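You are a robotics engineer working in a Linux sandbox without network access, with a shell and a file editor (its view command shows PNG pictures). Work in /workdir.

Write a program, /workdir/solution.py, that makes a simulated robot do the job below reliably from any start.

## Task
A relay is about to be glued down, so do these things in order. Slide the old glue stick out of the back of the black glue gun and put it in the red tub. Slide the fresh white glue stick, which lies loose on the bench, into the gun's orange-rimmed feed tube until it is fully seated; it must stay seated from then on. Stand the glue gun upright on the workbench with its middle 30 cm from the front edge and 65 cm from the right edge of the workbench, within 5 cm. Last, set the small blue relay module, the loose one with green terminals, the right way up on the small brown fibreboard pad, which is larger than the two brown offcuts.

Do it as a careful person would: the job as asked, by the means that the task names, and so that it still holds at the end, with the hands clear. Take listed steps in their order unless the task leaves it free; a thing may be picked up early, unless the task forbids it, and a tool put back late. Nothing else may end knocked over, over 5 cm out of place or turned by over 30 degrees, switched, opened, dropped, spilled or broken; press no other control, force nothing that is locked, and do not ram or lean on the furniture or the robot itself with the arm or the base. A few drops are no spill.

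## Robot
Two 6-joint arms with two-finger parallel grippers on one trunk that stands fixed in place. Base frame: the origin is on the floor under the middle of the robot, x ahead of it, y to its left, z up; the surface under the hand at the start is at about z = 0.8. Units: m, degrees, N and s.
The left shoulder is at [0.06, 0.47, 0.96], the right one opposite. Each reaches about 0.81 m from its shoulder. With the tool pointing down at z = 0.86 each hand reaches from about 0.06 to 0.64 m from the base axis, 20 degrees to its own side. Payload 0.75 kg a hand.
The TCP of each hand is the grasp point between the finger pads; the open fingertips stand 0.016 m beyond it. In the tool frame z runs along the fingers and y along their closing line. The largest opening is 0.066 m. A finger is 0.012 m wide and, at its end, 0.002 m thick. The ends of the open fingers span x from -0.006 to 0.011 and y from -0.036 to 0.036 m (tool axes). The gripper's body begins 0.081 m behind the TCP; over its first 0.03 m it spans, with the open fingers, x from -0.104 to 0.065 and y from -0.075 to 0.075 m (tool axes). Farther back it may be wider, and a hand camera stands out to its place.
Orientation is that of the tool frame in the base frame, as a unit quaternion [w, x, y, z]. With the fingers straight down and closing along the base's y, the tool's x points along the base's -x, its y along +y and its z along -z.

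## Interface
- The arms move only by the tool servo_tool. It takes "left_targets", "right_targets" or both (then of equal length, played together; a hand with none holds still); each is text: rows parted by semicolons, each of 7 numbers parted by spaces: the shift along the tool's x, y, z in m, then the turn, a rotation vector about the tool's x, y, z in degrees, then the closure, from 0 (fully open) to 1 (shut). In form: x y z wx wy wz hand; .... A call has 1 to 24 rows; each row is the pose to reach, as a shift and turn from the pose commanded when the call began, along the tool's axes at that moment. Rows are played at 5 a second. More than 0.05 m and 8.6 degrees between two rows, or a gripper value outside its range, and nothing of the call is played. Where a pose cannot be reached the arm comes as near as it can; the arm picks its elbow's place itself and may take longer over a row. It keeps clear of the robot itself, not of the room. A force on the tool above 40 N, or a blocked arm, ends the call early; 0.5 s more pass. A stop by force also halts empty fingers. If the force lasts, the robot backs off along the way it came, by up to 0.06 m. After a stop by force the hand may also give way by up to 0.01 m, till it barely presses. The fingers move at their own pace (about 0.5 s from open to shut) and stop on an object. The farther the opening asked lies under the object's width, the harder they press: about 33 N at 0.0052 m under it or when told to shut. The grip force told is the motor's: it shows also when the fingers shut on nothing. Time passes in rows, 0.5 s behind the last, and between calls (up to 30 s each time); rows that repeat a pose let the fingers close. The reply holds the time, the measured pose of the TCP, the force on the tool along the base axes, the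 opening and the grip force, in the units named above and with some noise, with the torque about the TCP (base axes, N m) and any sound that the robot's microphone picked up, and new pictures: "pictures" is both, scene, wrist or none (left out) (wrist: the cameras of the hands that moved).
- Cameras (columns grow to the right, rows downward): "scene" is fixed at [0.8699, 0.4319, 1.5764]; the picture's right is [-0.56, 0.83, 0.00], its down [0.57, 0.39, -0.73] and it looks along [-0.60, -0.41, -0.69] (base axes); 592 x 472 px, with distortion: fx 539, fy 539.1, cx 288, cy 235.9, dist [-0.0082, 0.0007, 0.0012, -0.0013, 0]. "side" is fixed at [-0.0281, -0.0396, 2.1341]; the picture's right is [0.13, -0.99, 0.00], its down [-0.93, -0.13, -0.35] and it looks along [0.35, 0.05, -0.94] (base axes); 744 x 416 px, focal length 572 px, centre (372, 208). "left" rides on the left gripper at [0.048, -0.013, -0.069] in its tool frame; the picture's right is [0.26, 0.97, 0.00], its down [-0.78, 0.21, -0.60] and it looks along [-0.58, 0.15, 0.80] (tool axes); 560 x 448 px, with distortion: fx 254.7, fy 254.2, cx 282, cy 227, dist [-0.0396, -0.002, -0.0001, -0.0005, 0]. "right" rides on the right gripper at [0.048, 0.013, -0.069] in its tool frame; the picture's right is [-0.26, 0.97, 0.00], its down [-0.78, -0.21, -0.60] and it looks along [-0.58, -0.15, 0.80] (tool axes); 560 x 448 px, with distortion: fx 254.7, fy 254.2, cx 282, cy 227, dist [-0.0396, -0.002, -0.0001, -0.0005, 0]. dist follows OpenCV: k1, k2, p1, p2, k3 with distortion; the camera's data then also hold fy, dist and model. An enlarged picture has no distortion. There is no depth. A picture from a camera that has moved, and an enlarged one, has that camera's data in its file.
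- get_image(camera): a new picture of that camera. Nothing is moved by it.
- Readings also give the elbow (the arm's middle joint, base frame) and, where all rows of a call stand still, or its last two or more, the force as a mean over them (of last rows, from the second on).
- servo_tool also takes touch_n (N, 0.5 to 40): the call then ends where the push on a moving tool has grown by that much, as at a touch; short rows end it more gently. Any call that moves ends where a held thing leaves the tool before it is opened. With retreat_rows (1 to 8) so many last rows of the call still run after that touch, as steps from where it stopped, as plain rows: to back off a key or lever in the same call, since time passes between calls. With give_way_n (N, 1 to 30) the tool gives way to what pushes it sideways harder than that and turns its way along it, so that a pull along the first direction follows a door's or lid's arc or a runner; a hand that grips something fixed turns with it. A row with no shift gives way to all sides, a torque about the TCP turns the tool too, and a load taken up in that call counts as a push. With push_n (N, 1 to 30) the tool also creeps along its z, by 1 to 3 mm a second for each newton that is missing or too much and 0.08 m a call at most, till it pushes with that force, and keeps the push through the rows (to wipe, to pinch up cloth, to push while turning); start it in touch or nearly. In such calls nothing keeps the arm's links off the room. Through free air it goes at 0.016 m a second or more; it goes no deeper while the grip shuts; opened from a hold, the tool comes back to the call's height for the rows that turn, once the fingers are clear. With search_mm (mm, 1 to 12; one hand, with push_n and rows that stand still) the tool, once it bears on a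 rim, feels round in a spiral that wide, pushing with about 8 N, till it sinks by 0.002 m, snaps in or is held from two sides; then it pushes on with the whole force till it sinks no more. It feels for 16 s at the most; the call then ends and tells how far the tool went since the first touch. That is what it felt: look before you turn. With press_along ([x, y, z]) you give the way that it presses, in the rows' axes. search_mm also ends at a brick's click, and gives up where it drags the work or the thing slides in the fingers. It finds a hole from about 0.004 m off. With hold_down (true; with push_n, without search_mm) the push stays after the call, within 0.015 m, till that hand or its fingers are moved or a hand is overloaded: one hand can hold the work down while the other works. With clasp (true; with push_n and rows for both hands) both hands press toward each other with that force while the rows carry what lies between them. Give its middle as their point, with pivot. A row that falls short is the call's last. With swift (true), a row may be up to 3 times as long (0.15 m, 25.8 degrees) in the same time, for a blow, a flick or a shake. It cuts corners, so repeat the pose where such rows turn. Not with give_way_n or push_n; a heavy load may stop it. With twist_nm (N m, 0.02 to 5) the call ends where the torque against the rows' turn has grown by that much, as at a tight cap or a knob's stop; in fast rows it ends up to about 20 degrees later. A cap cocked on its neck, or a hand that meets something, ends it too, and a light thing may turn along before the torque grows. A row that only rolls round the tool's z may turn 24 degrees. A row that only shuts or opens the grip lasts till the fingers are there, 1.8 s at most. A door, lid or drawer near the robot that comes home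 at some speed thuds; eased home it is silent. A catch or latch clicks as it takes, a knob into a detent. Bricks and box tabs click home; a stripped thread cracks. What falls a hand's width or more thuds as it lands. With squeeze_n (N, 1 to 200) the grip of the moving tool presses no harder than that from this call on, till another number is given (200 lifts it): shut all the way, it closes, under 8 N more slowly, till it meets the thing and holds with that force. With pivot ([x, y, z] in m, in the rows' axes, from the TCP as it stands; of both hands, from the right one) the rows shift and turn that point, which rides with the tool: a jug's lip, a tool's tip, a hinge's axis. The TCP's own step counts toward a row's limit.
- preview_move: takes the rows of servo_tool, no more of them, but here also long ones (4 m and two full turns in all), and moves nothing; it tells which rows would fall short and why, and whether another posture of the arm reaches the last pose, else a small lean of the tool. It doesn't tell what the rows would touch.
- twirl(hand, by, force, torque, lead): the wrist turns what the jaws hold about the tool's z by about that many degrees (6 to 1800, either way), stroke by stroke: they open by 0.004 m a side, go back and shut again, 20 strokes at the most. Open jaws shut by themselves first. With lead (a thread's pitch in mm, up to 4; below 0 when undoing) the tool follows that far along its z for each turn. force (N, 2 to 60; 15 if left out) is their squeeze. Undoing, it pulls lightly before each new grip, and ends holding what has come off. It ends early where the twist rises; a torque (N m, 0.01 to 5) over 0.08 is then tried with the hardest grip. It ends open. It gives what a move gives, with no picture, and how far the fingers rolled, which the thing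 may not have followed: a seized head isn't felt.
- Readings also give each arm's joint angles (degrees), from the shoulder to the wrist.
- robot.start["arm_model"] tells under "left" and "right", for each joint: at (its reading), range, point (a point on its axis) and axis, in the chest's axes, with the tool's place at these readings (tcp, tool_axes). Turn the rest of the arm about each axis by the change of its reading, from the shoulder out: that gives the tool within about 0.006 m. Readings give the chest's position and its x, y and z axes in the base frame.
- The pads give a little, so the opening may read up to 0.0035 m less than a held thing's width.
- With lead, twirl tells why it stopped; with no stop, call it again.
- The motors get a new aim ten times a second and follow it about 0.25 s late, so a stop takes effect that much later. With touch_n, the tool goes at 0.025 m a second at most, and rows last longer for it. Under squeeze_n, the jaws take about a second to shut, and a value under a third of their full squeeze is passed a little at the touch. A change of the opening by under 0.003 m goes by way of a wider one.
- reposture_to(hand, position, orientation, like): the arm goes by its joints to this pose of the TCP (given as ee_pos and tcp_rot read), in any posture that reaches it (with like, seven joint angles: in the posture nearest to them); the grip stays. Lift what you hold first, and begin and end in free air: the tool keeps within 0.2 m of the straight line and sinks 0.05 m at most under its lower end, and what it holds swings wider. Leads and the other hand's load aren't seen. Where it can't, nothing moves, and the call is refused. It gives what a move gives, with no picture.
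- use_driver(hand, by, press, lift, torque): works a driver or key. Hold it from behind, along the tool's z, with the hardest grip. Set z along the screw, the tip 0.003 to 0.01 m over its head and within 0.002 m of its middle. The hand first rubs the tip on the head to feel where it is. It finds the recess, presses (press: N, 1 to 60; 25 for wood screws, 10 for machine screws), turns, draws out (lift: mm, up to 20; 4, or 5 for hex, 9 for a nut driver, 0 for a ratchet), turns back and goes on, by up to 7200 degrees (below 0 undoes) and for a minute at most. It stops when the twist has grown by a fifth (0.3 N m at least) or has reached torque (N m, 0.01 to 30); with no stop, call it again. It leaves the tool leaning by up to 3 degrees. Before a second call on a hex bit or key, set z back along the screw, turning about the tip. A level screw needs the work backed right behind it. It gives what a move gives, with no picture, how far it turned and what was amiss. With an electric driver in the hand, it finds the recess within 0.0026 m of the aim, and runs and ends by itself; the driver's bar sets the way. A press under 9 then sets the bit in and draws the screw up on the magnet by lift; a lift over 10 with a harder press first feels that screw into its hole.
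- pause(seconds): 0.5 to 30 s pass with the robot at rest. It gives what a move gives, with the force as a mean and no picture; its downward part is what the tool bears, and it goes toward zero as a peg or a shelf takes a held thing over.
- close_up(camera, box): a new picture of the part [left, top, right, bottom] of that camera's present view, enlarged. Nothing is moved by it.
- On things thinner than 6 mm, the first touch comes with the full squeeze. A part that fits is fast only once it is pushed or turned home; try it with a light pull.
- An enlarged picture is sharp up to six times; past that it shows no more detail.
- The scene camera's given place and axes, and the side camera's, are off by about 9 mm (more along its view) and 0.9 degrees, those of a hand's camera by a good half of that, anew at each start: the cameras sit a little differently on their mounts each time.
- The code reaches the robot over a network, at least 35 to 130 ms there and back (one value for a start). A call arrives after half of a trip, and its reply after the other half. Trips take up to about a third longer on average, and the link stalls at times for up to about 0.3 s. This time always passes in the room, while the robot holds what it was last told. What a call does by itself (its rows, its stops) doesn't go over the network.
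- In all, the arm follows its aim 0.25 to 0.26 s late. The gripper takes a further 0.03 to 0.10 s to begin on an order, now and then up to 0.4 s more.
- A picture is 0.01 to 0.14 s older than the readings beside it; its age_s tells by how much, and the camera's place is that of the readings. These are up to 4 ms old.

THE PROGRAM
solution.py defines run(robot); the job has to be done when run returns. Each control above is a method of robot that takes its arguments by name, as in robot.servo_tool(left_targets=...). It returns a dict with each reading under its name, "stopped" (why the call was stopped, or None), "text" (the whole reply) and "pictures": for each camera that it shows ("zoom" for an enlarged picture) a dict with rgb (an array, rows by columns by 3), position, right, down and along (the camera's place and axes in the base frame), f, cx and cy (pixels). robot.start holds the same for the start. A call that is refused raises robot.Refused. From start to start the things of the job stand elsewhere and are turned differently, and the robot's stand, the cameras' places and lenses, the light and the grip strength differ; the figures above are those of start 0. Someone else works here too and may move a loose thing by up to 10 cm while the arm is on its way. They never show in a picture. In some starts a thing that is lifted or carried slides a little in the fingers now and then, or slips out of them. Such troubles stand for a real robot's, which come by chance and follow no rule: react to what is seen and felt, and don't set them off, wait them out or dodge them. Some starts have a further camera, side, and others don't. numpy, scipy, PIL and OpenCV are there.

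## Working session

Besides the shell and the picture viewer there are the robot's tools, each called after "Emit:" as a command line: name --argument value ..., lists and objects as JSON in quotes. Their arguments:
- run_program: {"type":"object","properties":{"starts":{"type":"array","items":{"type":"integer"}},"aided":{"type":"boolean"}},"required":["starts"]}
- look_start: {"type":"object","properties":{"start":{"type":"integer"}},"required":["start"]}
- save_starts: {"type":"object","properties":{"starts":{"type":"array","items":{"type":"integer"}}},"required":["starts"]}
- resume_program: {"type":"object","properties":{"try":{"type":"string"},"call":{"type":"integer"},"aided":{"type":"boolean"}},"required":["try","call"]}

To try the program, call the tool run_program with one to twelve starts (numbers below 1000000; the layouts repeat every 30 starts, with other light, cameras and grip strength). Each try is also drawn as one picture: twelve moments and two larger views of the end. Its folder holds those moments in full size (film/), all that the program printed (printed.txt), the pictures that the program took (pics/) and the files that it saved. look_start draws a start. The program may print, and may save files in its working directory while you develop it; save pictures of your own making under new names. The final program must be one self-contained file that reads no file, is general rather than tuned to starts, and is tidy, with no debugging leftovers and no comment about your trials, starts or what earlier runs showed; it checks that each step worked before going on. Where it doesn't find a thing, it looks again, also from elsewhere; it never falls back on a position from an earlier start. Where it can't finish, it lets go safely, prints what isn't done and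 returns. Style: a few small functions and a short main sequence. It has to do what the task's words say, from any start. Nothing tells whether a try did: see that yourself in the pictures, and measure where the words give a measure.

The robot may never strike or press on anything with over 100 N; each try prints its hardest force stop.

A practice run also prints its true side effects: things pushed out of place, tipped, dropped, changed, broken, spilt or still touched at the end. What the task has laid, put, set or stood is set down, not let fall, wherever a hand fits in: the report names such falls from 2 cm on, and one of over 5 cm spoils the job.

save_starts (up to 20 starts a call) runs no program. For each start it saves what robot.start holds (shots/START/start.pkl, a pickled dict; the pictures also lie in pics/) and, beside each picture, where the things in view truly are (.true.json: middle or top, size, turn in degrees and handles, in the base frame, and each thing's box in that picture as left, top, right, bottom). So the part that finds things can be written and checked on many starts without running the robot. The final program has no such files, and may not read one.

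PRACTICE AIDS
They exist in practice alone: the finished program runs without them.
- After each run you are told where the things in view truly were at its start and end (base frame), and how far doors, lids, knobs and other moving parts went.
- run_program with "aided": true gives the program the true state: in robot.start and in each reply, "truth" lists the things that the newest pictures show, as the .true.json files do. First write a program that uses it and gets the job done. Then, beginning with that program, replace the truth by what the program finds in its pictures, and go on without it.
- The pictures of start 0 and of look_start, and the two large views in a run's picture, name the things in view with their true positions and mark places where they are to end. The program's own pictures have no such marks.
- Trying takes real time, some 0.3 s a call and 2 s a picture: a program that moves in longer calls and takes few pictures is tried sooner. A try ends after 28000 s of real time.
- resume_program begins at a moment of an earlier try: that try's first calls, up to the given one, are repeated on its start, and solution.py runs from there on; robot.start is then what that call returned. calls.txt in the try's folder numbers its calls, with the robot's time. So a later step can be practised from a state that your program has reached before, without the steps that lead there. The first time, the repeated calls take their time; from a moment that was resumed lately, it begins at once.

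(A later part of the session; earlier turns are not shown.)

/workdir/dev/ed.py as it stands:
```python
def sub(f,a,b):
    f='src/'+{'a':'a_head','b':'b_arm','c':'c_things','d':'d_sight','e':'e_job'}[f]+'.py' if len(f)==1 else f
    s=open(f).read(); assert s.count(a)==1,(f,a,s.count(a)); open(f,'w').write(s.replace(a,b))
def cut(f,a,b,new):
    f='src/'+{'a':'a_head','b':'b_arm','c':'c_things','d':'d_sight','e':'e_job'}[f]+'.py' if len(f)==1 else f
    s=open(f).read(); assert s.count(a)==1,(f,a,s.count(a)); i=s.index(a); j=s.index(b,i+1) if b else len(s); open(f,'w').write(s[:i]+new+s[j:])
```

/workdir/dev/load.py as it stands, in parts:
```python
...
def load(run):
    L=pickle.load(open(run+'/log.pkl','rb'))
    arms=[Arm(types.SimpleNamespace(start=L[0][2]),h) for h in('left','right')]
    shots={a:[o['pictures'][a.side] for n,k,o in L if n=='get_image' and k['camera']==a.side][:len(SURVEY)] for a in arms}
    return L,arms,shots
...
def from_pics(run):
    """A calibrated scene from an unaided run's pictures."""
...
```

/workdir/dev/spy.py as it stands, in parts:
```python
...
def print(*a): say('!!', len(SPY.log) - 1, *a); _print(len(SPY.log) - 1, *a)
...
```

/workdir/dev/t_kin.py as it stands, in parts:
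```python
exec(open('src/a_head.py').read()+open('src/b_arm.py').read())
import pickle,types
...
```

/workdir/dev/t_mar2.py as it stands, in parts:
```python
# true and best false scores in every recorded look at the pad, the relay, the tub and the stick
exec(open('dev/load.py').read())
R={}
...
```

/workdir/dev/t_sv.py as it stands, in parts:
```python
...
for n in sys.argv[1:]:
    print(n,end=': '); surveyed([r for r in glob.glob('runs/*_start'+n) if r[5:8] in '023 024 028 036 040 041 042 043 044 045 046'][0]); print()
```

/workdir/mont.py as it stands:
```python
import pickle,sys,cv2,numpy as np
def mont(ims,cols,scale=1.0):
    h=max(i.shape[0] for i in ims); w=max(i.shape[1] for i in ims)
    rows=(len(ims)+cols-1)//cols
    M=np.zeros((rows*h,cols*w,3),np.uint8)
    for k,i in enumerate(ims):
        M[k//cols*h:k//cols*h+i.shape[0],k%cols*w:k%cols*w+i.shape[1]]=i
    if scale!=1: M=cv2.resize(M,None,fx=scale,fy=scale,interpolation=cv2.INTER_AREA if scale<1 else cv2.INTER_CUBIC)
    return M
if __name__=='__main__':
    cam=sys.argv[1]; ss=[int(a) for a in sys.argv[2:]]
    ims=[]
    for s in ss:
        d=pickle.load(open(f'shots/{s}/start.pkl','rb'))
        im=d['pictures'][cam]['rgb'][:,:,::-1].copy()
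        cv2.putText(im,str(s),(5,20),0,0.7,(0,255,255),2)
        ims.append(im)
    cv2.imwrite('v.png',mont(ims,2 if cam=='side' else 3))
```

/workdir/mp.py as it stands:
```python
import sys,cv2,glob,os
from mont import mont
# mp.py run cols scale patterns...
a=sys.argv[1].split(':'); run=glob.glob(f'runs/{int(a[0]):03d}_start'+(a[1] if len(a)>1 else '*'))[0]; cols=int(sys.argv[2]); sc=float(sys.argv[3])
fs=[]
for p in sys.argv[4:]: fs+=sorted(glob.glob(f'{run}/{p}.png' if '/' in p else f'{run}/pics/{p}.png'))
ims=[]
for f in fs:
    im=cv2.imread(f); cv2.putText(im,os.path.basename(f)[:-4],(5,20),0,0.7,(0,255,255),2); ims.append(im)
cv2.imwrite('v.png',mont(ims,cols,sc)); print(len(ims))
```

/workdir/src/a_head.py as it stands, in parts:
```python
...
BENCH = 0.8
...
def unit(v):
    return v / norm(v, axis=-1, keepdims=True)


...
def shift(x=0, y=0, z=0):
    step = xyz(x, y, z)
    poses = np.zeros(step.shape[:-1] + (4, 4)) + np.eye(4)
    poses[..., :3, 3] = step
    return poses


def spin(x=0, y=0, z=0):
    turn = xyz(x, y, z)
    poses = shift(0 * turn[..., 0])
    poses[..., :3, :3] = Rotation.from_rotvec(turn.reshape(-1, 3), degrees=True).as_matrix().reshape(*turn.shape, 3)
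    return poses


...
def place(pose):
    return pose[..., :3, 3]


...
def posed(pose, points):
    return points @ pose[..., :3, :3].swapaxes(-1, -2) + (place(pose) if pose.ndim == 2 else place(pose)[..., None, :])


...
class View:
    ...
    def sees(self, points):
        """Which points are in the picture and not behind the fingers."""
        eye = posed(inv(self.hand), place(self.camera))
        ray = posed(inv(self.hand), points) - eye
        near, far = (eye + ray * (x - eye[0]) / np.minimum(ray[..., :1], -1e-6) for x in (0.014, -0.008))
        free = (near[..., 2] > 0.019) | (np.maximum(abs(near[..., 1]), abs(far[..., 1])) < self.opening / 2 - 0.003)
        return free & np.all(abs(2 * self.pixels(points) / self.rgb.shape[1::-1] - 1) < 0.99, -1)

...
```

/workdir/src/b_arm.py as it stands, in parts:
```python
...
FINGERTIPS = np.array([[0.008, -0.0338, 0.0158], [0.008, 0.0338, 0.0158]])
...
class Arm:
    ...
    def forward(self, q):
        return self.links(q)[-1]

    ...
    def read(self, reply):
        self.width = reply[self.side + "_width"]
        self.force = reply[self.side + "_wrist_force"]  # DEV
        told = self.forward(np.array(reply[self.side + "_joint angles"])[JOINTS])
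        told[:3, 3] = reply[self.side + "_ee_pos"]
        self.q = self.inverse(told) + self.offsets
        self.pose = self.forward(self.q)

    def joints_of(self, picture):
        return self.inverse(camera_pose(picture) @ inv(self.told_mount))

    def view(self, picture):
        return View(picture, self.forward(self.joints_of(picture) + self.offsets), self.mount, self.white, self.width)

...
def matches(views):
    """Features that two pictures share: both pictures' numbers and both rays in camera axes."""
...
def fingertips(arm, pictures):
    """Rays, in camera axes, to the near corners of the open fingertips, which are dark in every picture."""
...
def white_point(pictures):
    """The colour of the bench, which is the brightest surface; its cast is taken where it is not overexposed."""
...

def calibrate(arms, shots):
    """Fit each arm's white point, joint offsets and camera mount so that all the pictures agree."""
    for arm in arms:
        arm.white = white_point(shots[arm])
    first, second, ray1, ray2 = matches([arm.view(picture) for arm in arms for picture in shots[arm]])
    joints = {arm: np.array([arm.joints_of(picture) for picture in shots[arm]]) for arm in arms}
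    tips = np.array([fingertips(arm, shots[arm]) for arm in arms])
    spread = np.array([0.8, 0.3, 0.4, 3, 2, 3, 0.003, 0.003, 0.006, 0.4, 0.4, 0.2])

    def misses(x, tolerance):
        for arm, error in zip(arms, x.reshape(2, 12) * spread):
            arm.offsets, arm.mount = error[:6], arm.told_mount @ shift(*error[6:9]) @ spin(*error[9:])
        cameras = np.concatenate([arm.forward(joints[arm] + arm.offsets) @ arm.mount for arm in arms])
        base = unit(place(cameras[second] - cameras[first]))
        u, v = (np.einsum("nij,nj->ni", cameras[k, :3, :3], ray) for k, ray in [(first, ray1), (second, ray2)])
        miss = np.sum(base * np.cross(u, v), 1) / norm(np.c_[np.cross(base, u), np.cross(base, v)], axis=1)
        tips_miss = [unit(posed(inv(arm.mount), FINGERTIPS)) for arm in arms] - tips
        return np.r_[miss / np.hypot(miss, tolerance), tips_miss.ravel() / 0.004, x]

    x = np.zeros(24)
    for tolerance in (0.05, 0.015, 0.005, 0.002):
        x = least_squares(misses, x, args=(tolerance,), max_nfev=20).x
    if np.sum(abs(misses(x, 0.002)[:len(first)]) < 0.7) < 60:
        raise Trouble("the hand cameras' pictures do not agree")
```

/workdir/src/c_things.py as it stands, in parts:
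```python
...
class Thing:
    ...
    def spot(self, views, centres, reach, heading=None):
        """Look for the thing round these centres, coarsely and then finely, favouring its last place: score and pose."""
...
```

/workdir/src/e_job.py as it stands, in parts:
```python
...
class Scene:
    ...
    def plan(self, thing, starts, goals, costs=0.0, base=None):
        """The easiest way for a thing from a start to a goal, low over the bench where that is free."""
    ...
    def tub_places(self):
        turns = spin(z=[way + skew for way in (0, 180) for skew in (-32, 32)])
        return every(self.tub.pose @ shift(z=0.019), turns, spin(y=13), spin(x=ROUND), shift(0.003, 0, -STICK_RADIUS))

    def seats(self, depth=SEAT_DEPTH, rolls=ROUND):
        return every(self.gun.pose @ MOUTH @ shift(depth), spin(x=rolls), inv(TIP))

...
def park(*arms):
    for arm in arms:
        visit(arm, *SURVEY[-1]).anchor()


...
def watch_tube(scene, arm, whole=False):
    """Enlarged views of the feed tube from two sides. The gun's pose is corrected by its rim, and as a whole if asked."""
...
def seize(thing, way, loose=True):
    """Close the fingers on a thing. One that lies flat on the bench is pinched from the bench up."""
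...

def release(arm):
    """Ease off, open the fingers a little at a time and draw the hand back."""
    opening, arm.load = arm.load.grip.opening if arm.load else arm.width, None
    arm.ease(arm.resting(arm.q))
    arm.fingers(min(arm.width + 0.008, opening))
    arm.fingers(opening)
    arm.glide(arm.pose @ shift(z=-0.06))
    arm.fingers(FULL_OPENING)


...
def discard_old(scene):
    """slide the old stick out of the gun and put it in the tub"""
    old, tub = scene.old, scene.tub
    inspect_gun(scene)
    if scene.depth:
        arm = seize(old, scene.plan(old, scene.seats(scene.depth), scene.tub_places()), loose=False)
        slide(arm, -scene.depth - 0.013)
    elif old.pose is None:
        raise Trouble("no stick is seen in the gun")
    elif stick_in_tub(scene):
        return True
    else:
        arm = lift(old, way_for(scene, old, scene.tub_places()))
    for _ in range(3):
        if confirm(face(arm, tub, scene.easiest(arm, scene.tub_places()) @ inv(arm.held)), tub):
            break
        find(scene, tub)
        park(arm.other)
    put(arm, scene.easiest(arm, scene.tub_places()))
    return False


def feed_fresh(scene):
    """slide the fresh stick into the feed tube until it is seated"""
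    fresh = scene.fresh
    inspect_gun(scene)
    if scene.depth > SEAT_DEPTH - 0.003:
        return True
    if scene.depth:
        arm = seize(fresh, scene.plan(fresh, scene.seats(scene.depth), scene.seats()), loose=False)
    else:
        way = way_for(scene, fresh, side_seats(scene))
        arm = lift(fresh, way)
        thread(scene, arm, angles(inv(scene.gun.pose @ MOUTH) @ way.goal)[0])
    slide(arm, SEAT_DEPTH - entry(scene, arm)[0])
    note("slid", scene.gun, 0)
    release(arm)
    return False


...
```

View /workdir/v.png

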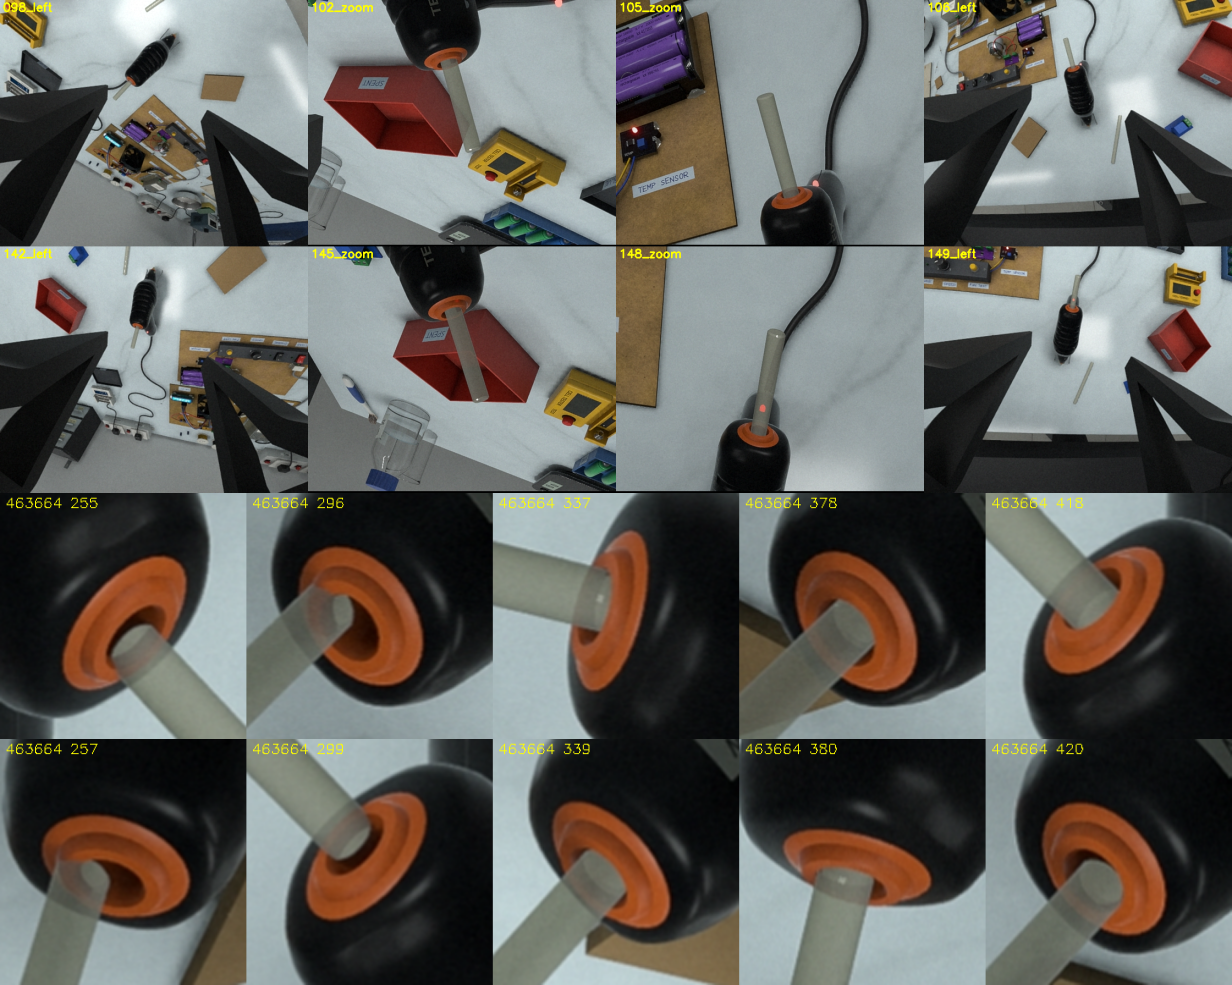

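```bash
cd /workdir && cat > dev/t_cal3.py <<'E'
exec(open('dev/load.py').read())
import inspect
src=open('src/b_arm.py').read(); src=src[src.index('def calibrate'):].rstrip()+'\n    return x, misses, first, second\n'; exec(src)
for n in sys.argv[1:]:
    run=[r for r in sorted(glob.glob('runs/*_start'+n)) if r[5:8] in '023 024 028 036 040 041 042 043 044 045 046'][0]
    sc,shots=from_pics(run)
    for a in sc.arms: a.offsets=np.zeros(6); a.mount=a.told_mount
    x,misses,first,second=calibrate(sc.arms,shots); r=misses(x,0.002); ok=abs(r[:len(first)])<0.7
    k=(first>6)*1+(second>6)
    print(n,'white',sc.arms[0].white,sc.arms[1].white,'LL/LR/RR',[(int(ok[k==j].sum()),int((k==j).sum())) for j in range(3)],'tips',r[len(first):-24].round(1)); print('   ',x[:12],'\n   ',x[12:])
E
python dev/t_cal3.py 370729 114 463664 436418 737303 118; python mp.py 40:370729 5 0.55 0[01][0479]_left 012_left 02[12]_left 0[23]?_right
```

```text
370729 white [186.   199.07 202.09] [187.93 202.   208.03] LL/LR/RR [(191, 698), (129, 1506), (273, 718)] tips [-0.5  0.2 -0.1  0.2 -0.1 -0.1 -0.9 -0.3 -0.4  0.3  0.8  0.2]
    [-1.59 -0.87  0.14  0.5   0.24 -0.77 -0.23 -0.23  0.49 -1.44 -1.19 -0.55] 
    [-3.57  0.14 -1.3   3.4  -1.14 -0.5   0.17  1.47  0.69  0.08  0.73  0.73]
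114 white [181. 188. 185.] [156. 171. 172.] LL/LR/RR [(183, 505), (211, 880), (248, 611)] tips [ 0.2 -0.6 -0.1  1.3  0.4 -0.4 -0.3  0.2 -0.1 -0.2 -0.   0.1]
    [ 2.27  1.74 -0.01 -1.29 -0.76  0.5   1.02 -0.68  0.61 -0.43 -0.9  -0.18] 
    [ 0.71  2.25  0.62 -0.87  0.23 -1.52  2.26 -1.36  0.51 -1.1  -0.57 -0.57]
463664 white [214.   227.12 225.1 ] [208.92 227.   230.01] LL/LR/RR [(183, 668), (197, 1372), (261, 909)] tips [-0.3  0.9  0.2  0.5 -0.4 -0.2 -0.5  0.4 -0.1  0.3 -1.6 -0.5]
    [-1.38 -0.58 -0.15  0.32  0.84 -0.19 -0.36  0.43  0.13 -0.86 -0.4  -0.59] 
    [ 1.64  0.13 -1.07 -0.47 -0.72  0.06 -0.6  -0.34 -0.79  0.41 -0.14 -0.55]
436418 white [193.   207.07 210.09] [203.85 220.   225.05] LL/LR/RR [(315, 675), (88, 834), (253, 890)] tips [-0.8  0.1 -0.3  1.1 -0.7 -0.5 -0.5  0.3 -0.2  0.7  0.  -0.2]
    [ 2.45  0.15 -0.23 -1.92  0.12  0.09  0.3   1.52  0.38  0.81  1.64  0.14] 
    [ 0.61  0.45 -1.78 -0.5   1.05  1.44  1.25 -1.19  0.07 -0.29  0.9   0.41]
737303 white [171.   190.11 197.15] [161. 180. 187.] LL/LR/RR [(204, 636), (210, 1077), (281, 758)] tips [-0.3  0.4  0.   1.2 -0.6 -0.4  0.3 -0.7  0.1  0.8  0.  -0.3]
    [-0.82  0.54  0.21  0.25  0.95 -0.97  0.53  0.97 -1.58  0.94 -0.31 -0.49] 
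    [ 1.43  0.73  0.56 -0.66 -0.44  0.05 -0.89 -1.02 -0.27  1.33  0.44  0.52]
118 white [183.   196.07 201.1 ] [199.   214.08 219.1 ] LL/LR/RR [(192, 612), (160, 1344), (275, 875)] tips [-0.2  0.  -0.1  0.7 -0.  -0.3 -0.7  0.3 -0.2 -0.3  0.   0.1]
    [-0.76 -0.31 -0.37  1.19 -1.18  0.62 -0.01  1.    0.88 -0.76  1.57  0.43] 
    [-1.58 -0.5  -0.15  0.54  0.42  0.55  0.02  0.01 -0.58 -0.01  0.48  0.16]
15
```

View /workdir/v.png

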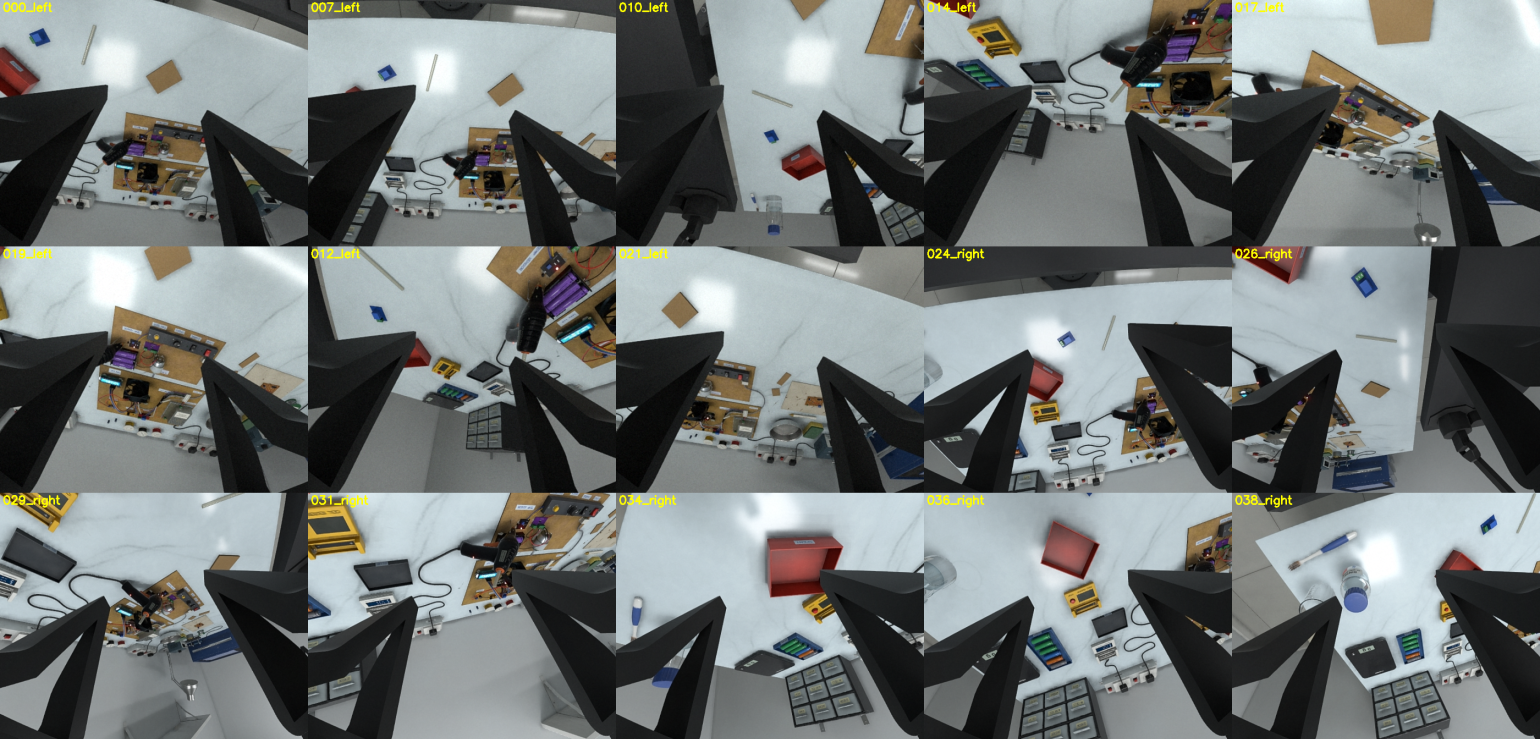

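```bash
cd /workdir && head -c 1500 dev/t_cal2.py; cat > dev/t_cal4.py <<'E'
# per start: the matches, and rays to things whose true place is known
exec(open('dev/load.py').read())
N={'relay': 'relay module', 'tub': 'spent cell tub', 'pad': 'fibreboard mounting pad'}
os.makedirs('cal',exist_ok=True)
for run in sorted(sum([glob.glob(f'runs/{r}*') for r in sys.argv[2:]],[]))[int(sys.argv[1])::2]:
    n=run.split('start')[1]; sc,shots=from_pics(run)
    for a in sc.arms: a.white=white_point(shots[a])
    views=[a.view(p) for a in sc.arms for p in shots[a]]; obs=[]
    T={t['name']:t for f in glob.glob(f'shots/{n}/pics/*.true.json') for t in json.load(open(f))['things']}
    for th in (sc.relay,sc.pad,sc.tub):
        t=T[N[th.name]]; c=np.array([*t['centre'][:2],BENCH+th.height/2]); P=shift(*c[:2],BENCH)@spin(z=t['yaw'])
        for k,v in enumerate(views):
            if not v.sees(posed(P,th.points*1.3)).all() or unit(place(v.camera)-c)[2]<0.6: continue
            s,p=th.spot([v],[c],0.025)
            if s>0.55: obs.append((k,unit(posed(inv(v.camera),place(p)+(0,0,th.height/2))),c))
    for a in sc.arms: a.robot=a.other=None
    D=dict(n=n,m=list(matches(views)),tips=np.array([fingertips(a,shots[a]) for a in sc.arms]),joints=[np.array([a.joints_of(p) for p in shots[a]]) for a in sc.arms],obs=obs,arms=[dict(a.__dict__,picture=None) for a in sc.arms])
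    pickle.dump(D,open(f'cal/{n}.pkl','wb'))
E
time (python dev/t_cal4.py 0 023 024 028 036 040 & python dev/t_cal4.py 1 023 024 028 036 040; wait)
```

```text
exec(open('dev/load.py').read())
for run in sys.argv[1:]:
    L,arms,shots=load(run); calibrate(arms,shots)
    first, second, ray1, ray2 = matches([arm.view(picture) for arm in arms for picture in shots[arm]])
    keep=abs(RES[:len(first)])<0.9; first, second, ray1, ray2=[a[keep] for a in (first, second, ray1, ray2)]
    joints = {arm: np.array([arm.joints_of(picture) for picture in shots[arm]]) for arm in arms}
    tips = np.array([fingertips(arm, shots[arm]) for arm in arms])
    base0=[(a.offsets.copy(),a.mount.copy()) for a in arms]
    for label,extra in [('none',[0]*7),('flex',[1,1,3,0,0,0,0]),('len',[0,0,0,.003,.003,.003,0]),('focal',[0]*6+[0.01]),('all',[1,1,3,.003,.003,.003,0.01])]:
        spread = np.array([0.8, 0.3, 0.4, 3, 2, 3, 0.003, 0.003, 0.006, 0.4, 0.4, 0.2]+extra)
        def cams(x):
            global UPPER_ARM,FOREARM,HAND
            C=[];F=[]
            for arm,e in zip(arms,x.reshape(2,-1)*spread):
                arm.mount=arm.told_mount @ shift(*e[6:9]) @ spin(*e[9:12]); q=joints[arm]+e[:6]
                arm.weight=1; t=(arm.sag(q)-SAG)/np.maximum(GIVE,1e-9); arm.weight=0; t=t-t.mean(0)
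                UPPER_ARM,FOREARM,HAND=np.array([0.30585,0.3,0.2])+e[15:18]
                C.append(arm.forward(q-t*[0,e[12],e[13],e[14],e[14],0]*2)@arm.mount); F+=[1+e[18]]*len(q)
                UPPER_ARM,FOREARM,HAND=0.30585,0.3,0.2
            return np.concatenate(C),np.array(F)
        def misses(x):
            cameras,F=cams(x); base = unit(place(camera
real	1m12.121s
user	2m18.602s
sys	0m2.163s
```

```bash
cd /workdir && cat > dev/t_cal5.py <<'E'
exec(open('dev/load.py').read())
SP=np.array([0.8, 0.3, 0.4, 3, 2, 3, 0.003, 0.003, 0.006, 0.4, 0.4, 0.2])
def fit(D,tols=(0.05,0.015,0.005,0.002),play=None,uniq=False,w=1,spread=SP,pairw=0):
    arms=[object.__new__(Arm) for _ in (0,1)]
    for a,d in zip(arms,D['arms']): a.__dict__=dict(d)
    first,second,ray1,ray2=D['m']; tips=D['tips']
    if uniq:
        k=np.unique(np.c_[first,second,ray1,ray2],axis=0,return_index=True)[1]; first,second,ray1,ray2=[a[k] for a in (first,second,ray1,ray2)]
        _,k,c=np.unique(np.c_[first,second,ray2],axis=0,return_index=True,return_counts=True); k=k[c==1]; first,second,ray1,ray2=[a[k] for a in (first,second,ray1,ray2)]
    cnt=np.bincount(first*14+second)[first*14+second]; W=w/np.sqrt(1+cnt*pairw)
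    def cams(x,free=True):
        C=[]; slack=x[24:].reshape(2,7,-1) if play is not None and free else np.zeros((2,7,3))
        for a,e,j,s in zip(arms,x[:24].reshape(2,12)*spread,D['joints'],slack):
            M=a.told_mount@shift(*e[6:9])@spin(*e[9:])
            if s.shape[-1]==6: C.append(a.forward(j+e[:6]+s*play)@M)
            else: C.append(a.forward(j+e[:6])@M)
        return np.concatenate(C)
    def misses(x,tol):
        cameras=cams(x); base=unit(place(cameras[second]-cameras[first]))
        u,v=(np.einsum("nij,nj->ni",cameras[k,:3,:3],ray) for k,ray in [(first,ray1),(second,ray2)])
        miss=np.sum(base*np.cross(u,v),1)/norm(np.c_[np.cross(base,u),np.cross(base,v)],axis=1)
        tm=[unit(posed(inv(a.told_mount@shift(*e[6:9])@spin(*e[9:])),FINGERTIPS)) for a,e in zip(arms,x[:24].reshape(2,12)*spread)]-tips
        return np.r_[W*miss/np.hypot(miss,tol),tm.ravel()/0.004,x]
    x=np.zeros(24+(0 if play is None else 84))
    for t in tols: x=least_squares(misses,x,args=(t,),max_nfev=20).x
    C=cams(x,False); E=[]
    for k,r,c in D['obs']:
        d=C[k,:3,:3]@r; o=place(C[k]); E.append([k>6,*(o+d*(c[2]-o[2])/d[2]-c)[:2]*1000])
    E=np.array(E); L,R=E[E[:,0]==0,1:],E[E[:,0]==1,1:]
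    return norm(L.mean(0)-R.mean(0)),norm(E[:,1:].std(0)),np.sqrt((E[:,1:]**2).sum(1).mean()),np.sum(abs(misses(x,0.002)[:len(first)]/W)<0.7),len(first),x
if __name__=='__main__':
  DS=[pickle.load(open(f,'rb')) for f in sorted(glob.glob('cal/*.pkl'))]
  for arg in sys.argv[1:]:
    t=time.time(); R=[fit(D,**eval(f'dict({arg})')) for D in DS]; M=np.array([r[:5] for r in R]); X=np.array([r[5] for r in R])
    print(arg,f'{time.time()-t:.0f}s\n  cross',np.percentile(M[:,0],[50,90,100]),'scatter',np.percentile(M[:,1],[50,90,100]),'abs',np.percentile(M[:,2],[50,90,100]),'inl',M[:,3].min(),M[:,3:].mean(0),[DS[i]['n'] for i in np.argsort(-M[:,0])[:3]])
    print('  x mean',X[:,:24].reshape(-1,12).mean(0),'std',X[:,:24].reshape(-1,12).std(0), X[:,24:].reshape(-1,6).std(0) if X.shape[1]>24 else '',flush=True)
E
(python dev/t_cal5.py "" "tols=(0.05,0.015,0.005)" "uniq=True,tols=(0.05,0.015,0.005),pairw=0.1" > /tmp/o1 & python dev/t_cal5.py "uniq=True" "uniq=True,tols=(0.05,0.015,0.005)" "uniq=True,tols=(0.05,0.015)"  "uniq=True,pairw=0.1" > /tmp/o2; wait); cat /tmp/o1 /tmp/o2
```

```text
 114s
  cross [2.19 4.95 9.33] scatter [1.45 2.68 4.04] abs [ 4.2   7.19 12.08] inl 511.0 [ 655.71 2710.32] ['370729', '141019', '118']
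  x mean [ 0.02  0.01 -0.07 -0.02 -0.11  0.    0.31  0.29  0.02 -0.14  0.31  0.08] std [1.37 0.85 0.8  0.96 0.67 0.79 0.99 1.03 0.98 0.8  0.88 0.55] 
tols=(0.05,0.015,0.005) 90s
  cross [ 2.29  4.73 10.06] scatter [1.49 2.75 4.24] abs [ 4.25  7.41 12.19] inl 504.0 [ 652.25 2710.32] ['370729', '109', '141019']
  x mean [ 0.03 -0.08 -0.09 -0.02 -0.09  0.    0.3   0.29  0.   -0.15  0.31  0.09] std [1.33 0.63 0.59 0.96 0.67 0.79 0.98 1.03 0.97 0.78 0.87 0.54] 
uniq=True,tols=(0.05,0.015,0.005),pairw=0.1 68s
  cross [ 2.81  5.27 10.78] scatter [1.6  2.9  4.98] abs [ 4.08  7.32 12.75] inl 418.0 [ 525.63 1819.61] ['141019', '109', '370729']
  x mean [ 0.03 -0.07 -0.07 -0.01 -0.09  0.    0.31  0.3  -0.03 -0.17  0.29  0.08] std [1.21 0.33 0.31 0.95 0.66 0.79 0.98 1.03 0.96 0.68 0.78 0.51] 
uniq=True 89s
  cross [2.26 5.01 9.07] scatter [1.5  2.88 3.95] abs [ 4.22  7.2  12.21] inl 440.0 [ 545.93 1819.61] ['370729', '141019', '231114']
  x mean [ 0.02 -0.   -0.08 -0.01 -0.1   0.    0.31  0.29  0.02 -0.14  0.31  0.08] std [1.36 0.81 0.75 0.96 0.68 0.79 0.99 1.03 0.98 0.8  0.89 0.55] 
uniq=True,tols=(0.05,0.015,0.005) 67s
  cross [2.28 5.05 8.56] scatter [1.56 2.68 3.9 ] abs [ 4.02  7.43 12.31] inl 431.0 [ 542.63 1819.61] ['370729', '109', '141019']
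  x mean [ 0.03 -0.08 -0.1  -0.02 -0.09  0.    0.3   0.3  -0.   -0.15  0.31  0.09] std [1.33 0.58 0.53 0.96 0.67 0.79 0.98 1.03 0.97 0.77 0.87 0.54] 
uniq=True,tols=(0.05,0.015) 46s
  cross [ 3.11  5.57 10.71] scatter [1.74 2.97 4.61] abs [ 3.99  7.7  13.16] inl 407.0 [ 504.15 1819.61] ['109', '141019', '370729']
  x mean [ 0.03 -0.1  -0.06 -0.02 -0.1   0.    0.3   0.31 -0.04 -0.13  0.3   0.09] std [1.17 0.3  0.3  0.95 0.65 0.78 0.98 1.02 0.96 0.63 0.72 0.49] 
uniq=True,pairw=0.1 100s
  cross [ 2.42  5.14 10.64] scatter [1.6  2.74 4.64] abs [ 4.12  7.16 13.28] inl 430.0 [ 538.07 1819.61] ['370729', '141019', '109']
  x mean [ 0.03 -0.08 -0.09 -0.01 -0.09  0.    0.31  0.3  -0.02 -0.17  0.3   0.09] std [1.3  0.49 0.45 0.96 0.67 0.79 0.98 1.03 0.97 0.76 0.85 0.54] 
```

```bash
cd /workdir && S1="spread=np.array([1.4,0.3,0.4,3,2,3,0.003,0.003,0.006,0.4,0.4,0.2])"; S2="spread=np.array([1.4,1,1.4,3,2,3,0.003,0.003,0.006,0.4,0.4,0.4])"; (timeout 560 python dev/t_cal5.py "uniq=True,$S1" "uniq=True,$S2" "uniq=True,$S1,w=2"  "uniq=True,$S2,w=2" > /tmp/o1 & timeout 560 python dev/t_cal5.py "uniq=True,$S1,tols=(0.05,0.015,0.004),play=np.array([.1,.05,.05,.2,.1,.2])" > /tmp/o2; wait); cat /tmp/o1 /tmp/o2
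```

```text
uniq=True,spread=np.array([1.4,0.3,0.4,3,2,3,0.003,0.003,0.006,0.4,0.4,0.2]) 97s
  cross [2.26 4.91 8.01] scatter [1.51 2.82 3.99] abs [ 4.23  7.21 12.02] inl 439.0 [ 546.05 1819.61] ['370729', '141019', '246638']
  x mean [ 0.01 -0.   -0.08 -0.01 -0.1   0.    0.31  0.29  0.02 -0.14  0.31  0.08] std [0.79 0.82 0.75 0.96 0.68 0.79 0.99 1.03 0.98 0.8  0.89 0.55] 
uniq=True,spread=np.array([1.4,1,1.4,3,2,3,0.003,0.003,0.006,0.4,0.4,0.4]) 109s
  cross [2.3  5.43 8.83] scatter [1.59 2.95 4.27] abs [ 4.2   7.24 12.54] inl 442.0 [ 548.19 1819.61] ['370729', '231114', '141019']
  x mean [ 0.01  0.03 -0.04 -0.01 -0.1  -0.02  0.32  0.29  0.03 -0.14  0.28  0.09] std [0.78 0.38 0.33 0.96 0.67 0.77 0.98 1.03 0.98 0.8  0.71 0.61] 
uniq=True,spread=np.array([1.4,0.3,0.4,3,2,3,0.003,0.003,0.006,0.4,0.4,0.2]),w=2 109s
  cross [2.38 4.88 7.27] scatter [1.56 2.94 4.26] abs [ 4.16  7.37 12.25] inl 440.0 [ 549.93 1819.61] ['370729', '231114', '141019']
  x mean [-0.    0.17 -0.08 -0.02 -0.13  0.    0.32  0.28  0.05 -0.12  0.32  0.07] std [0.79 1.17 1.05 0.96 0.68 0.79 1.   1.02 0.99 0.81 0.89 0.55] 
uniq=True,spread=np.array([1.4,1,1.4,3,2,3,0.003,0.003,0.006,0.4,0.4,0.4]),w=2 109s
  cross [2.25 4.89 7.4 ] scatter [1.58 2.97 4.76] abs [ 4.15  7.39 12.88] inl 442.0 [ 550.41 1819.61] ['370729', '231114', '246638']
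  x mean [-0.    0.07 -0.03 -0.02 -0.13 -0.02  0.32  0.28  0.06 -0.12  0.29  0.08] std [0.79 0.41 0.35 0.96 0.68 0.77 0.99 1.02 0.99 0.81 0.71 0.6 ] 
uniq=True,spread=np.array([1.4,0.3,0.4,3,2,3,0.003,0.003,0.006,0.4,0.4,0.2]),tols=(0.05,0.015,0.004),play=np.array([.1,.05,.05,.2,.1,.2]) 331s
  cross [2.49 5.36 8.68] scatter [1.5  3.05 3.79] abs [ 4.24  7.32 11.59] inl 454.0 [ 562.97 1819.61] ['370729', '109', '141019']
  x mean [ 0.02 -0.08  0.04 -0.01 -0.11  0.    0.31  0.3  -0.05 -0.19  0.28  0.08] std [0.78 0.48 0.36 0.96 0.66 0.79 0.98 1.03 0.97 0.67 0.8  0.51] [0.17 0.13 0.14 0.22 0.21 0.18]
```

```bash
cd /workdir && python - <<'E'
exec(open('dev/ed.py').read())
sub('b','spread = np.array([0.8, 0.3,','spread = np.array([1.2, 0.3,')
sub('e','''def release(arm):''','''def seize_in_gun(scene, stick, goals):
    """Close the fingers on the stick in the feed tube, after a look at it by that hand's own camera."""
    way, before = scene.plan(stick, scene.seats(scene.depth), goals), scene.gun.pose
    park(way.arm.other)
    watch_tube(scene, way.arm)
    say("own look", place(scene.gun.pose - before) * 1000)
    return seize(stick, way._replace(start=scene.gun.pose @ inv(before) @ way.start), loose=False)


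def release(arm):''')
sub('e','seize(old, scene.plan(old, scene.seats(scene.depth), scene.tub_places()), loose=False)','seize_in_gun(scene, old, scene.tub_places())')
sub('e','seize(fresh, scene.plan(fresh, scene.seats(scene.depth), scene.seats()), loose=False)','seize_in_gun(scene, fresh, scene.seats())')
E
df -h . | tail -1; du -sh runs shots
```

```text
/dev/vda        252G   11G   72G  13% /
8.1G	runs
412M	shots
```

Emit:
save_starts --starts '[901,902,903,904,905,906,907,908,909,910,911,912,913,914,915,916,917,918,919,920]'

```text
shots/901: start.pkl, pics/000_scene.true.json, pics/000_right.true.json, pics/000_left.true.json, pics/000_side.true.json
shots/902: start.pkl, pics/000_scene.true.json, pics/000_right.true.json, pics/000_left.true.json, pics/000_side.true.json
shots/903: start.pkl, pics/000_scene.true.json, pics/000_right.true.json, pics/000_left.true.json, pics/000_side.true.json
shots/904: start.pkl, pics/000_scene.true.json, pics/000_right.true.json, pics/000_left.true.json, pics/000_side.true.json
shots/905: start.pkl, pics/000_scene.true.json, pics/000_right.true.json, pics/000_left.true.json, pics/000_side.true.json
shots/906: start.pkl, pics/000_scene.true.json, pics/000_right.true.json, pics/000_left.true.json, pics/000_side.true.json
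shots/907: start.pkl, pics/000_scene.true.json, pics/000_right.true.json, pics/000_left.true.json, pics/000_side.true.json
shots/908: start.pkl, pics/000_scene.true.json, pics/000_right.true.json, pics/000_left.true.json, pics/000_side.true.json
shots/909: start.pkl, pics/000_scene.true.json, pics/000_right.true.json, pics/000_left.true.json, pics/000_side.true.json
shots/910: start.pkl, pics/000_scene.true.json, pics/000_right.true.json, pics/000_left.true.json, pics/000_side.true.json
shots/911: start.pkl, pics/000_scene.true.json, pics/000_right.true.json, pics/000_left.true.json, pics/000_side.true.json
shots/912: start.pkl, pics/000_scene.true.json, pics/000_right.true.json, pics/000_left.true.json, pics/000_side.true.json
shots/913: start.pkl, pics/000_scene.true.json, pics/000_right.true.json, pics/000_left.true.json, pics/000_side.true.json
shots/914: start.pkl, pics/000_scene.true.json, pics/000_right.true.json, pics/000_left.true.json, pics/000_side.true.json
shots/915: start.pkl, pics/000_scene.true.json, pics/000_right.true.json, pics/000_left.true.json, pics/000_side.true.json
shots/916: start.pkl, pics/000_scene.true.json, pics/000_right.true.json, pics/000_left.true.json, pics/000_side.true.json
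shots/917: start.pkl, pics/000_scene.true.json, pics/000_right.true.json, pics/000_left.true.json, pics/000_side.true.json
shots/918: start.pkl, pics/000_scene.true.json, pics/000_right.true.json, pics/000_left.true.json, pics/000_side.true.json
shots/919: start.pkl, pics/000_scene.true.json, pics/000_right.true.json, pics/000_left.true.json, pics/000_side.true.json
shots/920: start.pkl, pics/000_scene.true.json, pics/000_right.true.json, pics/000_left.true.json, pics/000_side.true.json
```

Emit:
save_starts --starts '[921,922,923,924,925,926,927,928,929,930,931,932,933,934,935,936,937,938,939,940]'

```text
shots/921: start.pkl, pics/000_scene.true.json, pics/000_right.true.json, pics/000_left.true.json, pics/000_side.true.json
shots/922: start.pkl, pics/000_scene.true.json, pics/000_right.true.json, pics/000_left.true.json, pics/000_side.true.json
shots/923: start.pkl, pics/000_scene.true.json, pics/000_right.true.json, pics/000_left.true.json, pics/000_side.true.json
shots/924: start.pkl, pics/000_scene.true.json, pics/000_right.true.json, pics/000_left.true.json, pics/000_side.true.json
shots/925: start.pkl, pics/000_scene.true.json, pics/000_right.true.json, pics/000_left.true.json, pics/000_side.true.json
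shots/926: start.pkl, pics/000_scene.true.json, pics/000_right.true.json, pics/000_left.true.json, pics/000_side.true.json
shots/927: start.pkl, pics/000_scene.true.json, pics/000_right.true.json, pics/000_left.true.json, pics/000_side.true.json
shots/928: start.pkl, pics/000_scene.true.json, pics/000_right.true.json, pics/000_left.true.json, pics/000_side.true.json
shots/929: start.pkl, pics/000_scene.true.json, pics/000_right.true.json, pics/000_left.true.json, pics/000_side.true.json
shots/930: start.pkl, pics/000_scene.true.json, pics/000_right.true.json, pics/000_left.true.json, pics/000_side.true.json
shots/931: start.pkl, pics/000_scene.true.json, pics/000_right.true.json, pics/000_left.true.json, pics/000_side.true.json
shots/932: start.pkl, pics/000_scene.true.json, pics/000_right.true.json, pics/000_left.true.json, pics/000_side.true.json
shots/933: start.pkl, pics/000_scene.true.json, pics/000_right.true.json, pics/000_left.true.json, pics/000_side.true.json
shots/934: start.pkl, pics/000_scene.true.json, pics/000_right.true.json, pics/000_left.true.json, pics/000_side.true.json
shots/935: start.pkl, pics/000_scene.true.json, pics/000_right.true.json, pics/000_left.true.json, pics/000_side.true.json
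shots/936: start.pkl, pics/000_scene.true.json, pics/000_right.true.json, pics/000_left.true.json, pics/000_side.true.json
shots/937: start.pkl, pics/000_scene.true.json, pics/000_right.true.json, pics/000_left.true.json, pics/000_side.true.json
shots/938: start.pkl, pics/000_scene.true.json, pics/000_right.true.json, pics/000_left.true.json, pics/000_side.true.json
shots/939: start.pkl, pics/000_scene.true.json, pics/000_right.true.json, pics/000_left.true.json, pics/000_side.true.json
shots/940: start.pkl, pics/000_scene.true.json, pics/000_right.true.json, pics/000_left.true.json, pics/000_side.true.json
```

Emit:
save_starts --starts '[941,942,943,944,945,946,947,948,949,950,951,952,953,954,955,956,957,958,959,960]'

```text
shots/941: start.pkl, pics/000_scene.true.json, pics/000_right.true.json, pics/000_left.true.json, pics/000_side.true.json
shots/942: start.pkl, pics/000_scene.true.json, pics/000_right.true.json, pics/000_left.true.json, pics/000_side.true.json
shots/943: start.pkl, pics/000_scene.true.json, pics/000_right.true.json, pics/000_left.true.json, pics/000_side.true.json
shots/944: start.pkl, pics/000_scene.true.json, pics/000_right.true.json, pics/000_left.true.json, pics/000_side.true.json
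shots/945: start.pkl, pics/000_scene.true.json, pics/000_right.true.json, pics/000_left.true.json, pics/000_side.true.json
shots/946: start.pkl, pics/000_scene.true.json, pics/000_right.true.json, pics/000_left.true.json, pics/000_side.true.json
shots/947: start.pkl, pics/000_scene.true.json, pics/000_right.true.json, pics/000_left.true.json, pics/000_side.true.json
shots/948: start.pkl, pics/000_scene.true.json, pics/000_right.true.json, pics/000_left.true.json, pics/000_side.true.json
shots/949: start.pkl, pics/000_scene.true.json, pics/000_right.true.json, pics/000_left.true.json, pics/000_side.true.json
shots/950: start.pkl, pics/000_scene.true.json, pics/000_right.true.json, pics/000_left.true.json, pics/000_side.true.json
shots/951: start.pkl, pics/000_scene.true.json, pics/000_right.true.json, pics/000_left.true.json, pics/000_side.true.json
shots/952: start.pkl, pics/000_scene.true.json, pics/000_right.true.json, pics/000_left.true.json, pics/000_side.true.json
shots/953: start.pkl, pics/000_scene.true.json, pics/000_right.true.json, pics/000_left.true.json, pics/000_side.true.json
shots/954: start.pkl, pics/000_scene.true.json, pics/000_right.true.json, pics/000_left.true.json, pics/000_side.true.json
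shots/955: start.pkl, pics/000_scene.true.json, pics/000_right.true.json, pics/000_left.true.json, pics/000_side.true.json
shots/956: start.pkl, pics/000_scene.true.json, pics/000_right.true.json, pics/000_left.true.json, pics/000_side.true.json
shots/957: start.pkl, pics/000_scene.true.json, pics/000_right.true.json, pics/000_left.true.json, pics/000_side.true.json
shots/958: start.pkl, pics/000_scene.true.json, pics/000_right.true.json, pics/000_left.true.json, pics/000_side.true.json
shots/959: start.pkl, pics/000_scene.true.json, pics/000_right.true.json, pics/000_left.true.json, pics/000_side.true.json
shots/960: start.pkl, pics/000_scene.true.json, pics/000_right.true.json, pics/000_left.true.json, pics/000_side.true.json
```

Emit:
save_starts --starts '[961,962,963,964,965,966,967,968,969,970,971,972,973,974,975,976,977,978,979,980]'

```text
shots/961: start.pkl, pics/000_scene.true.json, pics/000_right.true.json, pics/000_left.true.json, pics/000_side.true.json
shots/962: start.pkl, pics/000_scene.true.json, pics/000_right.true.json, pics/000_left.true.json, pics/000_side.true.json
shots/963: start.pkl, pics/000_scene.true.json, pics/000_right.true.json, pics/000_left.true.json, pics/000_side.true.json
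shots/964: start.pkl, pics/000_scene.true.json, pics/000_right.true.json, pics/000_left.true.json, pics/000_side.true.json
shots/965: start.pkl, pics/000_scene.true.json, pics/000_right.true.json, pics/000_left.true.json, pics/000_side.true.json
shots/966: start.pkl, pics/000_scene.true.json, pics/000_right.true.json, pics/000_left.true.json, pics/000_side.true.json
shots/967: start.pkl, pics/000_scene.true.json, pics/000_right.true.json, pics/000_left.true.json, pics/000_side.true.json
shots/968: start.pkl, pics/000_scene.true.json, pics/000_right.true.json, pics/000_left.true.json, pics/000_side.true.json
shots/969: start.pkl, pics/000_scene.true.json, pics/000_right.true.json, pics/000_left.true.json, pics/000_side.true.json
shots/970: start.pkl, pics/000_scene.true.json, pics/000_right.true.json, pics/000_left.true.json, pics/000_side.true.json
shots/971: start.pkl, pics/000_scene.true.json, pics/000_right.true.json, pics/000_left.true.json, pics/000_side.true.json
shots/972: start.pkl, pics/000_scene.true.json, pics/000_right.true.json, pics/000_left.true.json, pics/000_side.true.json
shots/973: start.pkl, pics/000_scene.true.json, pics/000_right.true.json, pics/000_left.true.json, pics/000_side.true.json
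shots/974: start.pkl, pics/000_scene.true.json, pics/000_right.true.json, pics/000_left.true.json, pics/000_side.true.json
shots/975: start.pkl, pics/000_scene.true.json, pics/000_right.true.json, pics/000_left.true.json, pics/000_side.true.json
shots/976: start.pkl, pics/000_scene.true.json, pics/000_right.true.json, pics/000_left.true.json, pics/000_side.true.json
shots/977: start.pkl, pics/000_scene.true.json, pics/000_right.true.json, pics/000_left.true.json, pics/000_side.true.json
shots/978: start.pkl, pics/000_scene.true.json, pics/000_right.true.json, pics/000_left.true.json, pics/000_side.true.json
shots/979: start.pkl, pics/000_scene.true.json, pics/000_right.true.json, pics/000_left.true.json, pics/000_side.true.json
shots/980: start.pkl, pics/000_scene.true.json, pics/000_right.true.json, pics/000_left.true.json, pics/000_side.true.json
```

Emit:
save_starts --starts '[801,802,803,804,805,806,807,808,809,810,811,812,813,814,815,816,817,818,819,820]'

```text
shots/801: start.pkl, pics/000_scene.true.json, pics/000_right.true.json, pics/000_left.true.json, pics/000_side.true.json
shots/802: start.pkl, pics/000_scene.true.json, pics/000_right.true.json, pics/000_left.true.json, pics/000_side.true.json
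shots/803: start.pkl, pics/000_scene.true.json, pics/000_right.true.json, pics/000_left.true.json, pics/000_side.true.json
shots/804: start.pkl, pics/000_scene.true.json, pics/000_right.true.json, pics/000_left.true.json, pics/000_side.true.json
shots/805: start.pkl, pics/000_scene.true.json, pics/000_right.true.json, pics/000_left.true.json, pics/000_side.true.json
shots/806: start.pkl, pics/000_scene.true.json, pics/000_right.true.json, pics/000_left.true.json, pics/000_side.true.json
shots/807: start.pkl, pics/000_scene.true.json, pics/000_right.true.json, pics/000_left.true.json, pics/000_side.true.json
shots/808: start.pkl, pics/000_scene.true.json, pics/000_right.true.json, pics/000_left.true.json, pics/000_side.true.json
shots/809: start.pkl, pics/000_scene.true.json, pics/000_right.true.json, pics/000_left.true.json, pics/000_side.true.json
shots/810: start.pkl, pics/000_scene.true.json, pics/000_right.true.json, pics/000_left.true.json, pics/000_side.true.json
shots/811: start.pkl, pics/000_scene.true.json, pics/000_right.true.json, pics/000_left.true.json, pics/000_side.true.json
shots/812: start.pkl, pics/000_scene.true.json, pics/000_right.true.json, pics/000_left.true.json, pics/000_side.true.json
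shots/813: start.pkl, pics/000_scene.true.json, pics/000_right.true.json, pics/000_left.true.json, pics/000_side.true.json
shots/814: start.pkl, pics/000_scene.true.json, pics/000_right.true.json, pics/000_left.true.json, pics/000_side.true.json
shots/815: start.pkl, pics/000_scene.true.json, pics/000_right.true.json, pics/000_left.true.json, pics/000_side.true.json
shots/816: start.pkl, pics/000_scene.true.json, pics/000_right.true.json, pics/000_left.true.json, pics/000_side.true.json
shots/817: start.pkl, pics/000_scene.true.json, pics/000_right.true.json, pics/000_left.true.json, pics/000_side.true.json
shots/818: start.pkl, pics/000_scene.true.json, pics/000_right.true.json, pics/000_left.true.json, pics/000_side.true.json
shots/819: start.pkl, pics/000_scene.true.json, pics/000_right.true.json, pics/000_left.true.json, pics/000_side.true.json
shots/820: start.pkl, pics/000_scene.true.json, pics/000_right.true.json, pics/000_left.true.json, pics/000_side.true.json
```

Emit:
save_starts --starts '[821,822,823,824,825,826,827,828,829,830,831,832,833,834,835,836,837,838,839,840]'

```text
shots/821: start.pkl, pics/000_scene.true.json, pics/000_right.true.json, pics/000_left.true.json, pics/000_side.true.json
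shots/822: start.pkl, pics/000_scene.true.json, pics/000_right.true.json, pics/000_left.true.json, pics/000_side.true.json
shots/823: start.pkl, pics/000_scene.true.json, pics/000_right.true.json, pics/000_left.true.json, pics/000_side.true.json
shots/824: start.pkl, pics/000_scene.true.json, pics/000_right.true.json, pics/000_left.true.json, pics/000_side.true.json
shots/825: start.pkl, pics/000_scene.true.json, pics/000_right.true.json, pics/000_left.true.json, pics/000_side.true.json
shots/826: start.pkl, pics/000_scene.true.json, pics/000_right.true.json, pics/000_left.true.json, pics/000_side.true.json
shots/827: start.pkl, pics/000_scene.true.json, pics/000_right.true.json, pics/000_left.true.json, pics/000_side.true.json
shots/828: start.pkl, pics/000_scene.true.json, pics/000_right.true.json, pics/000_left.true.json, pics/000_side.true.json
shots/829: start.pkl, pics/000_scene.true.json, pics/000_right.true.json, pics/000_left.true.json, pics/000_side.true.json
shots/830: start.pkl, pics/000_scene.true.json, pics/000_right.true.json, pics/000_left.true.json, pics/000_side.true.json
shots/831: start.pkl, pics/000_scene.true.json, pics/000_right.true.json, pics/000_left.true.json, pics/000_side.true.json
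shots/832: start.pkl, pics/000_scene.true.json, pics/000_right.true.json, pics/000_left.true.json, pics/000_side.true.json
shots/833: start.pkl, pics/000_scene.true.json, pics/000_right.true.json, pics/000_left.true.json, pics/000_side.true.json
shots/834: start.pkl, pics/000_scene.true.json, pics/000_right.true.json, pics/000_left.true.json, pics/000_side.true.json
shots/835: start.pkl, pics/000_scene.true.json, pics/000_right.true.json, pics/000_left.true.json, pics/000_side.true.json
shots/836: start.pkl, pics/000_scene.true.json, pics/000_right.true.json, pics/000_left.true.json, pics/000_side.true.json
shots/837: start.pkl, pics/000_scene.true.json, pics/000_right.true.json, pics/000_left.true.json, pics/000_side.true.json
shots/838: start.pkl, pics/000_scene.true.json, pics/000_right.true.json, pics/000_left.true.json, pics/000_side.true.json
shots/839: start.pkl, pics/000_scene.true.json, pics/000_right.true.json, pics/000_left.true.json, pics/000_side.true.json
shots/840: start.pkl, pics/000_scene.true.json, pics/000_right.true.json, pics/000_left.true.json, pics/000_side.true.json
```

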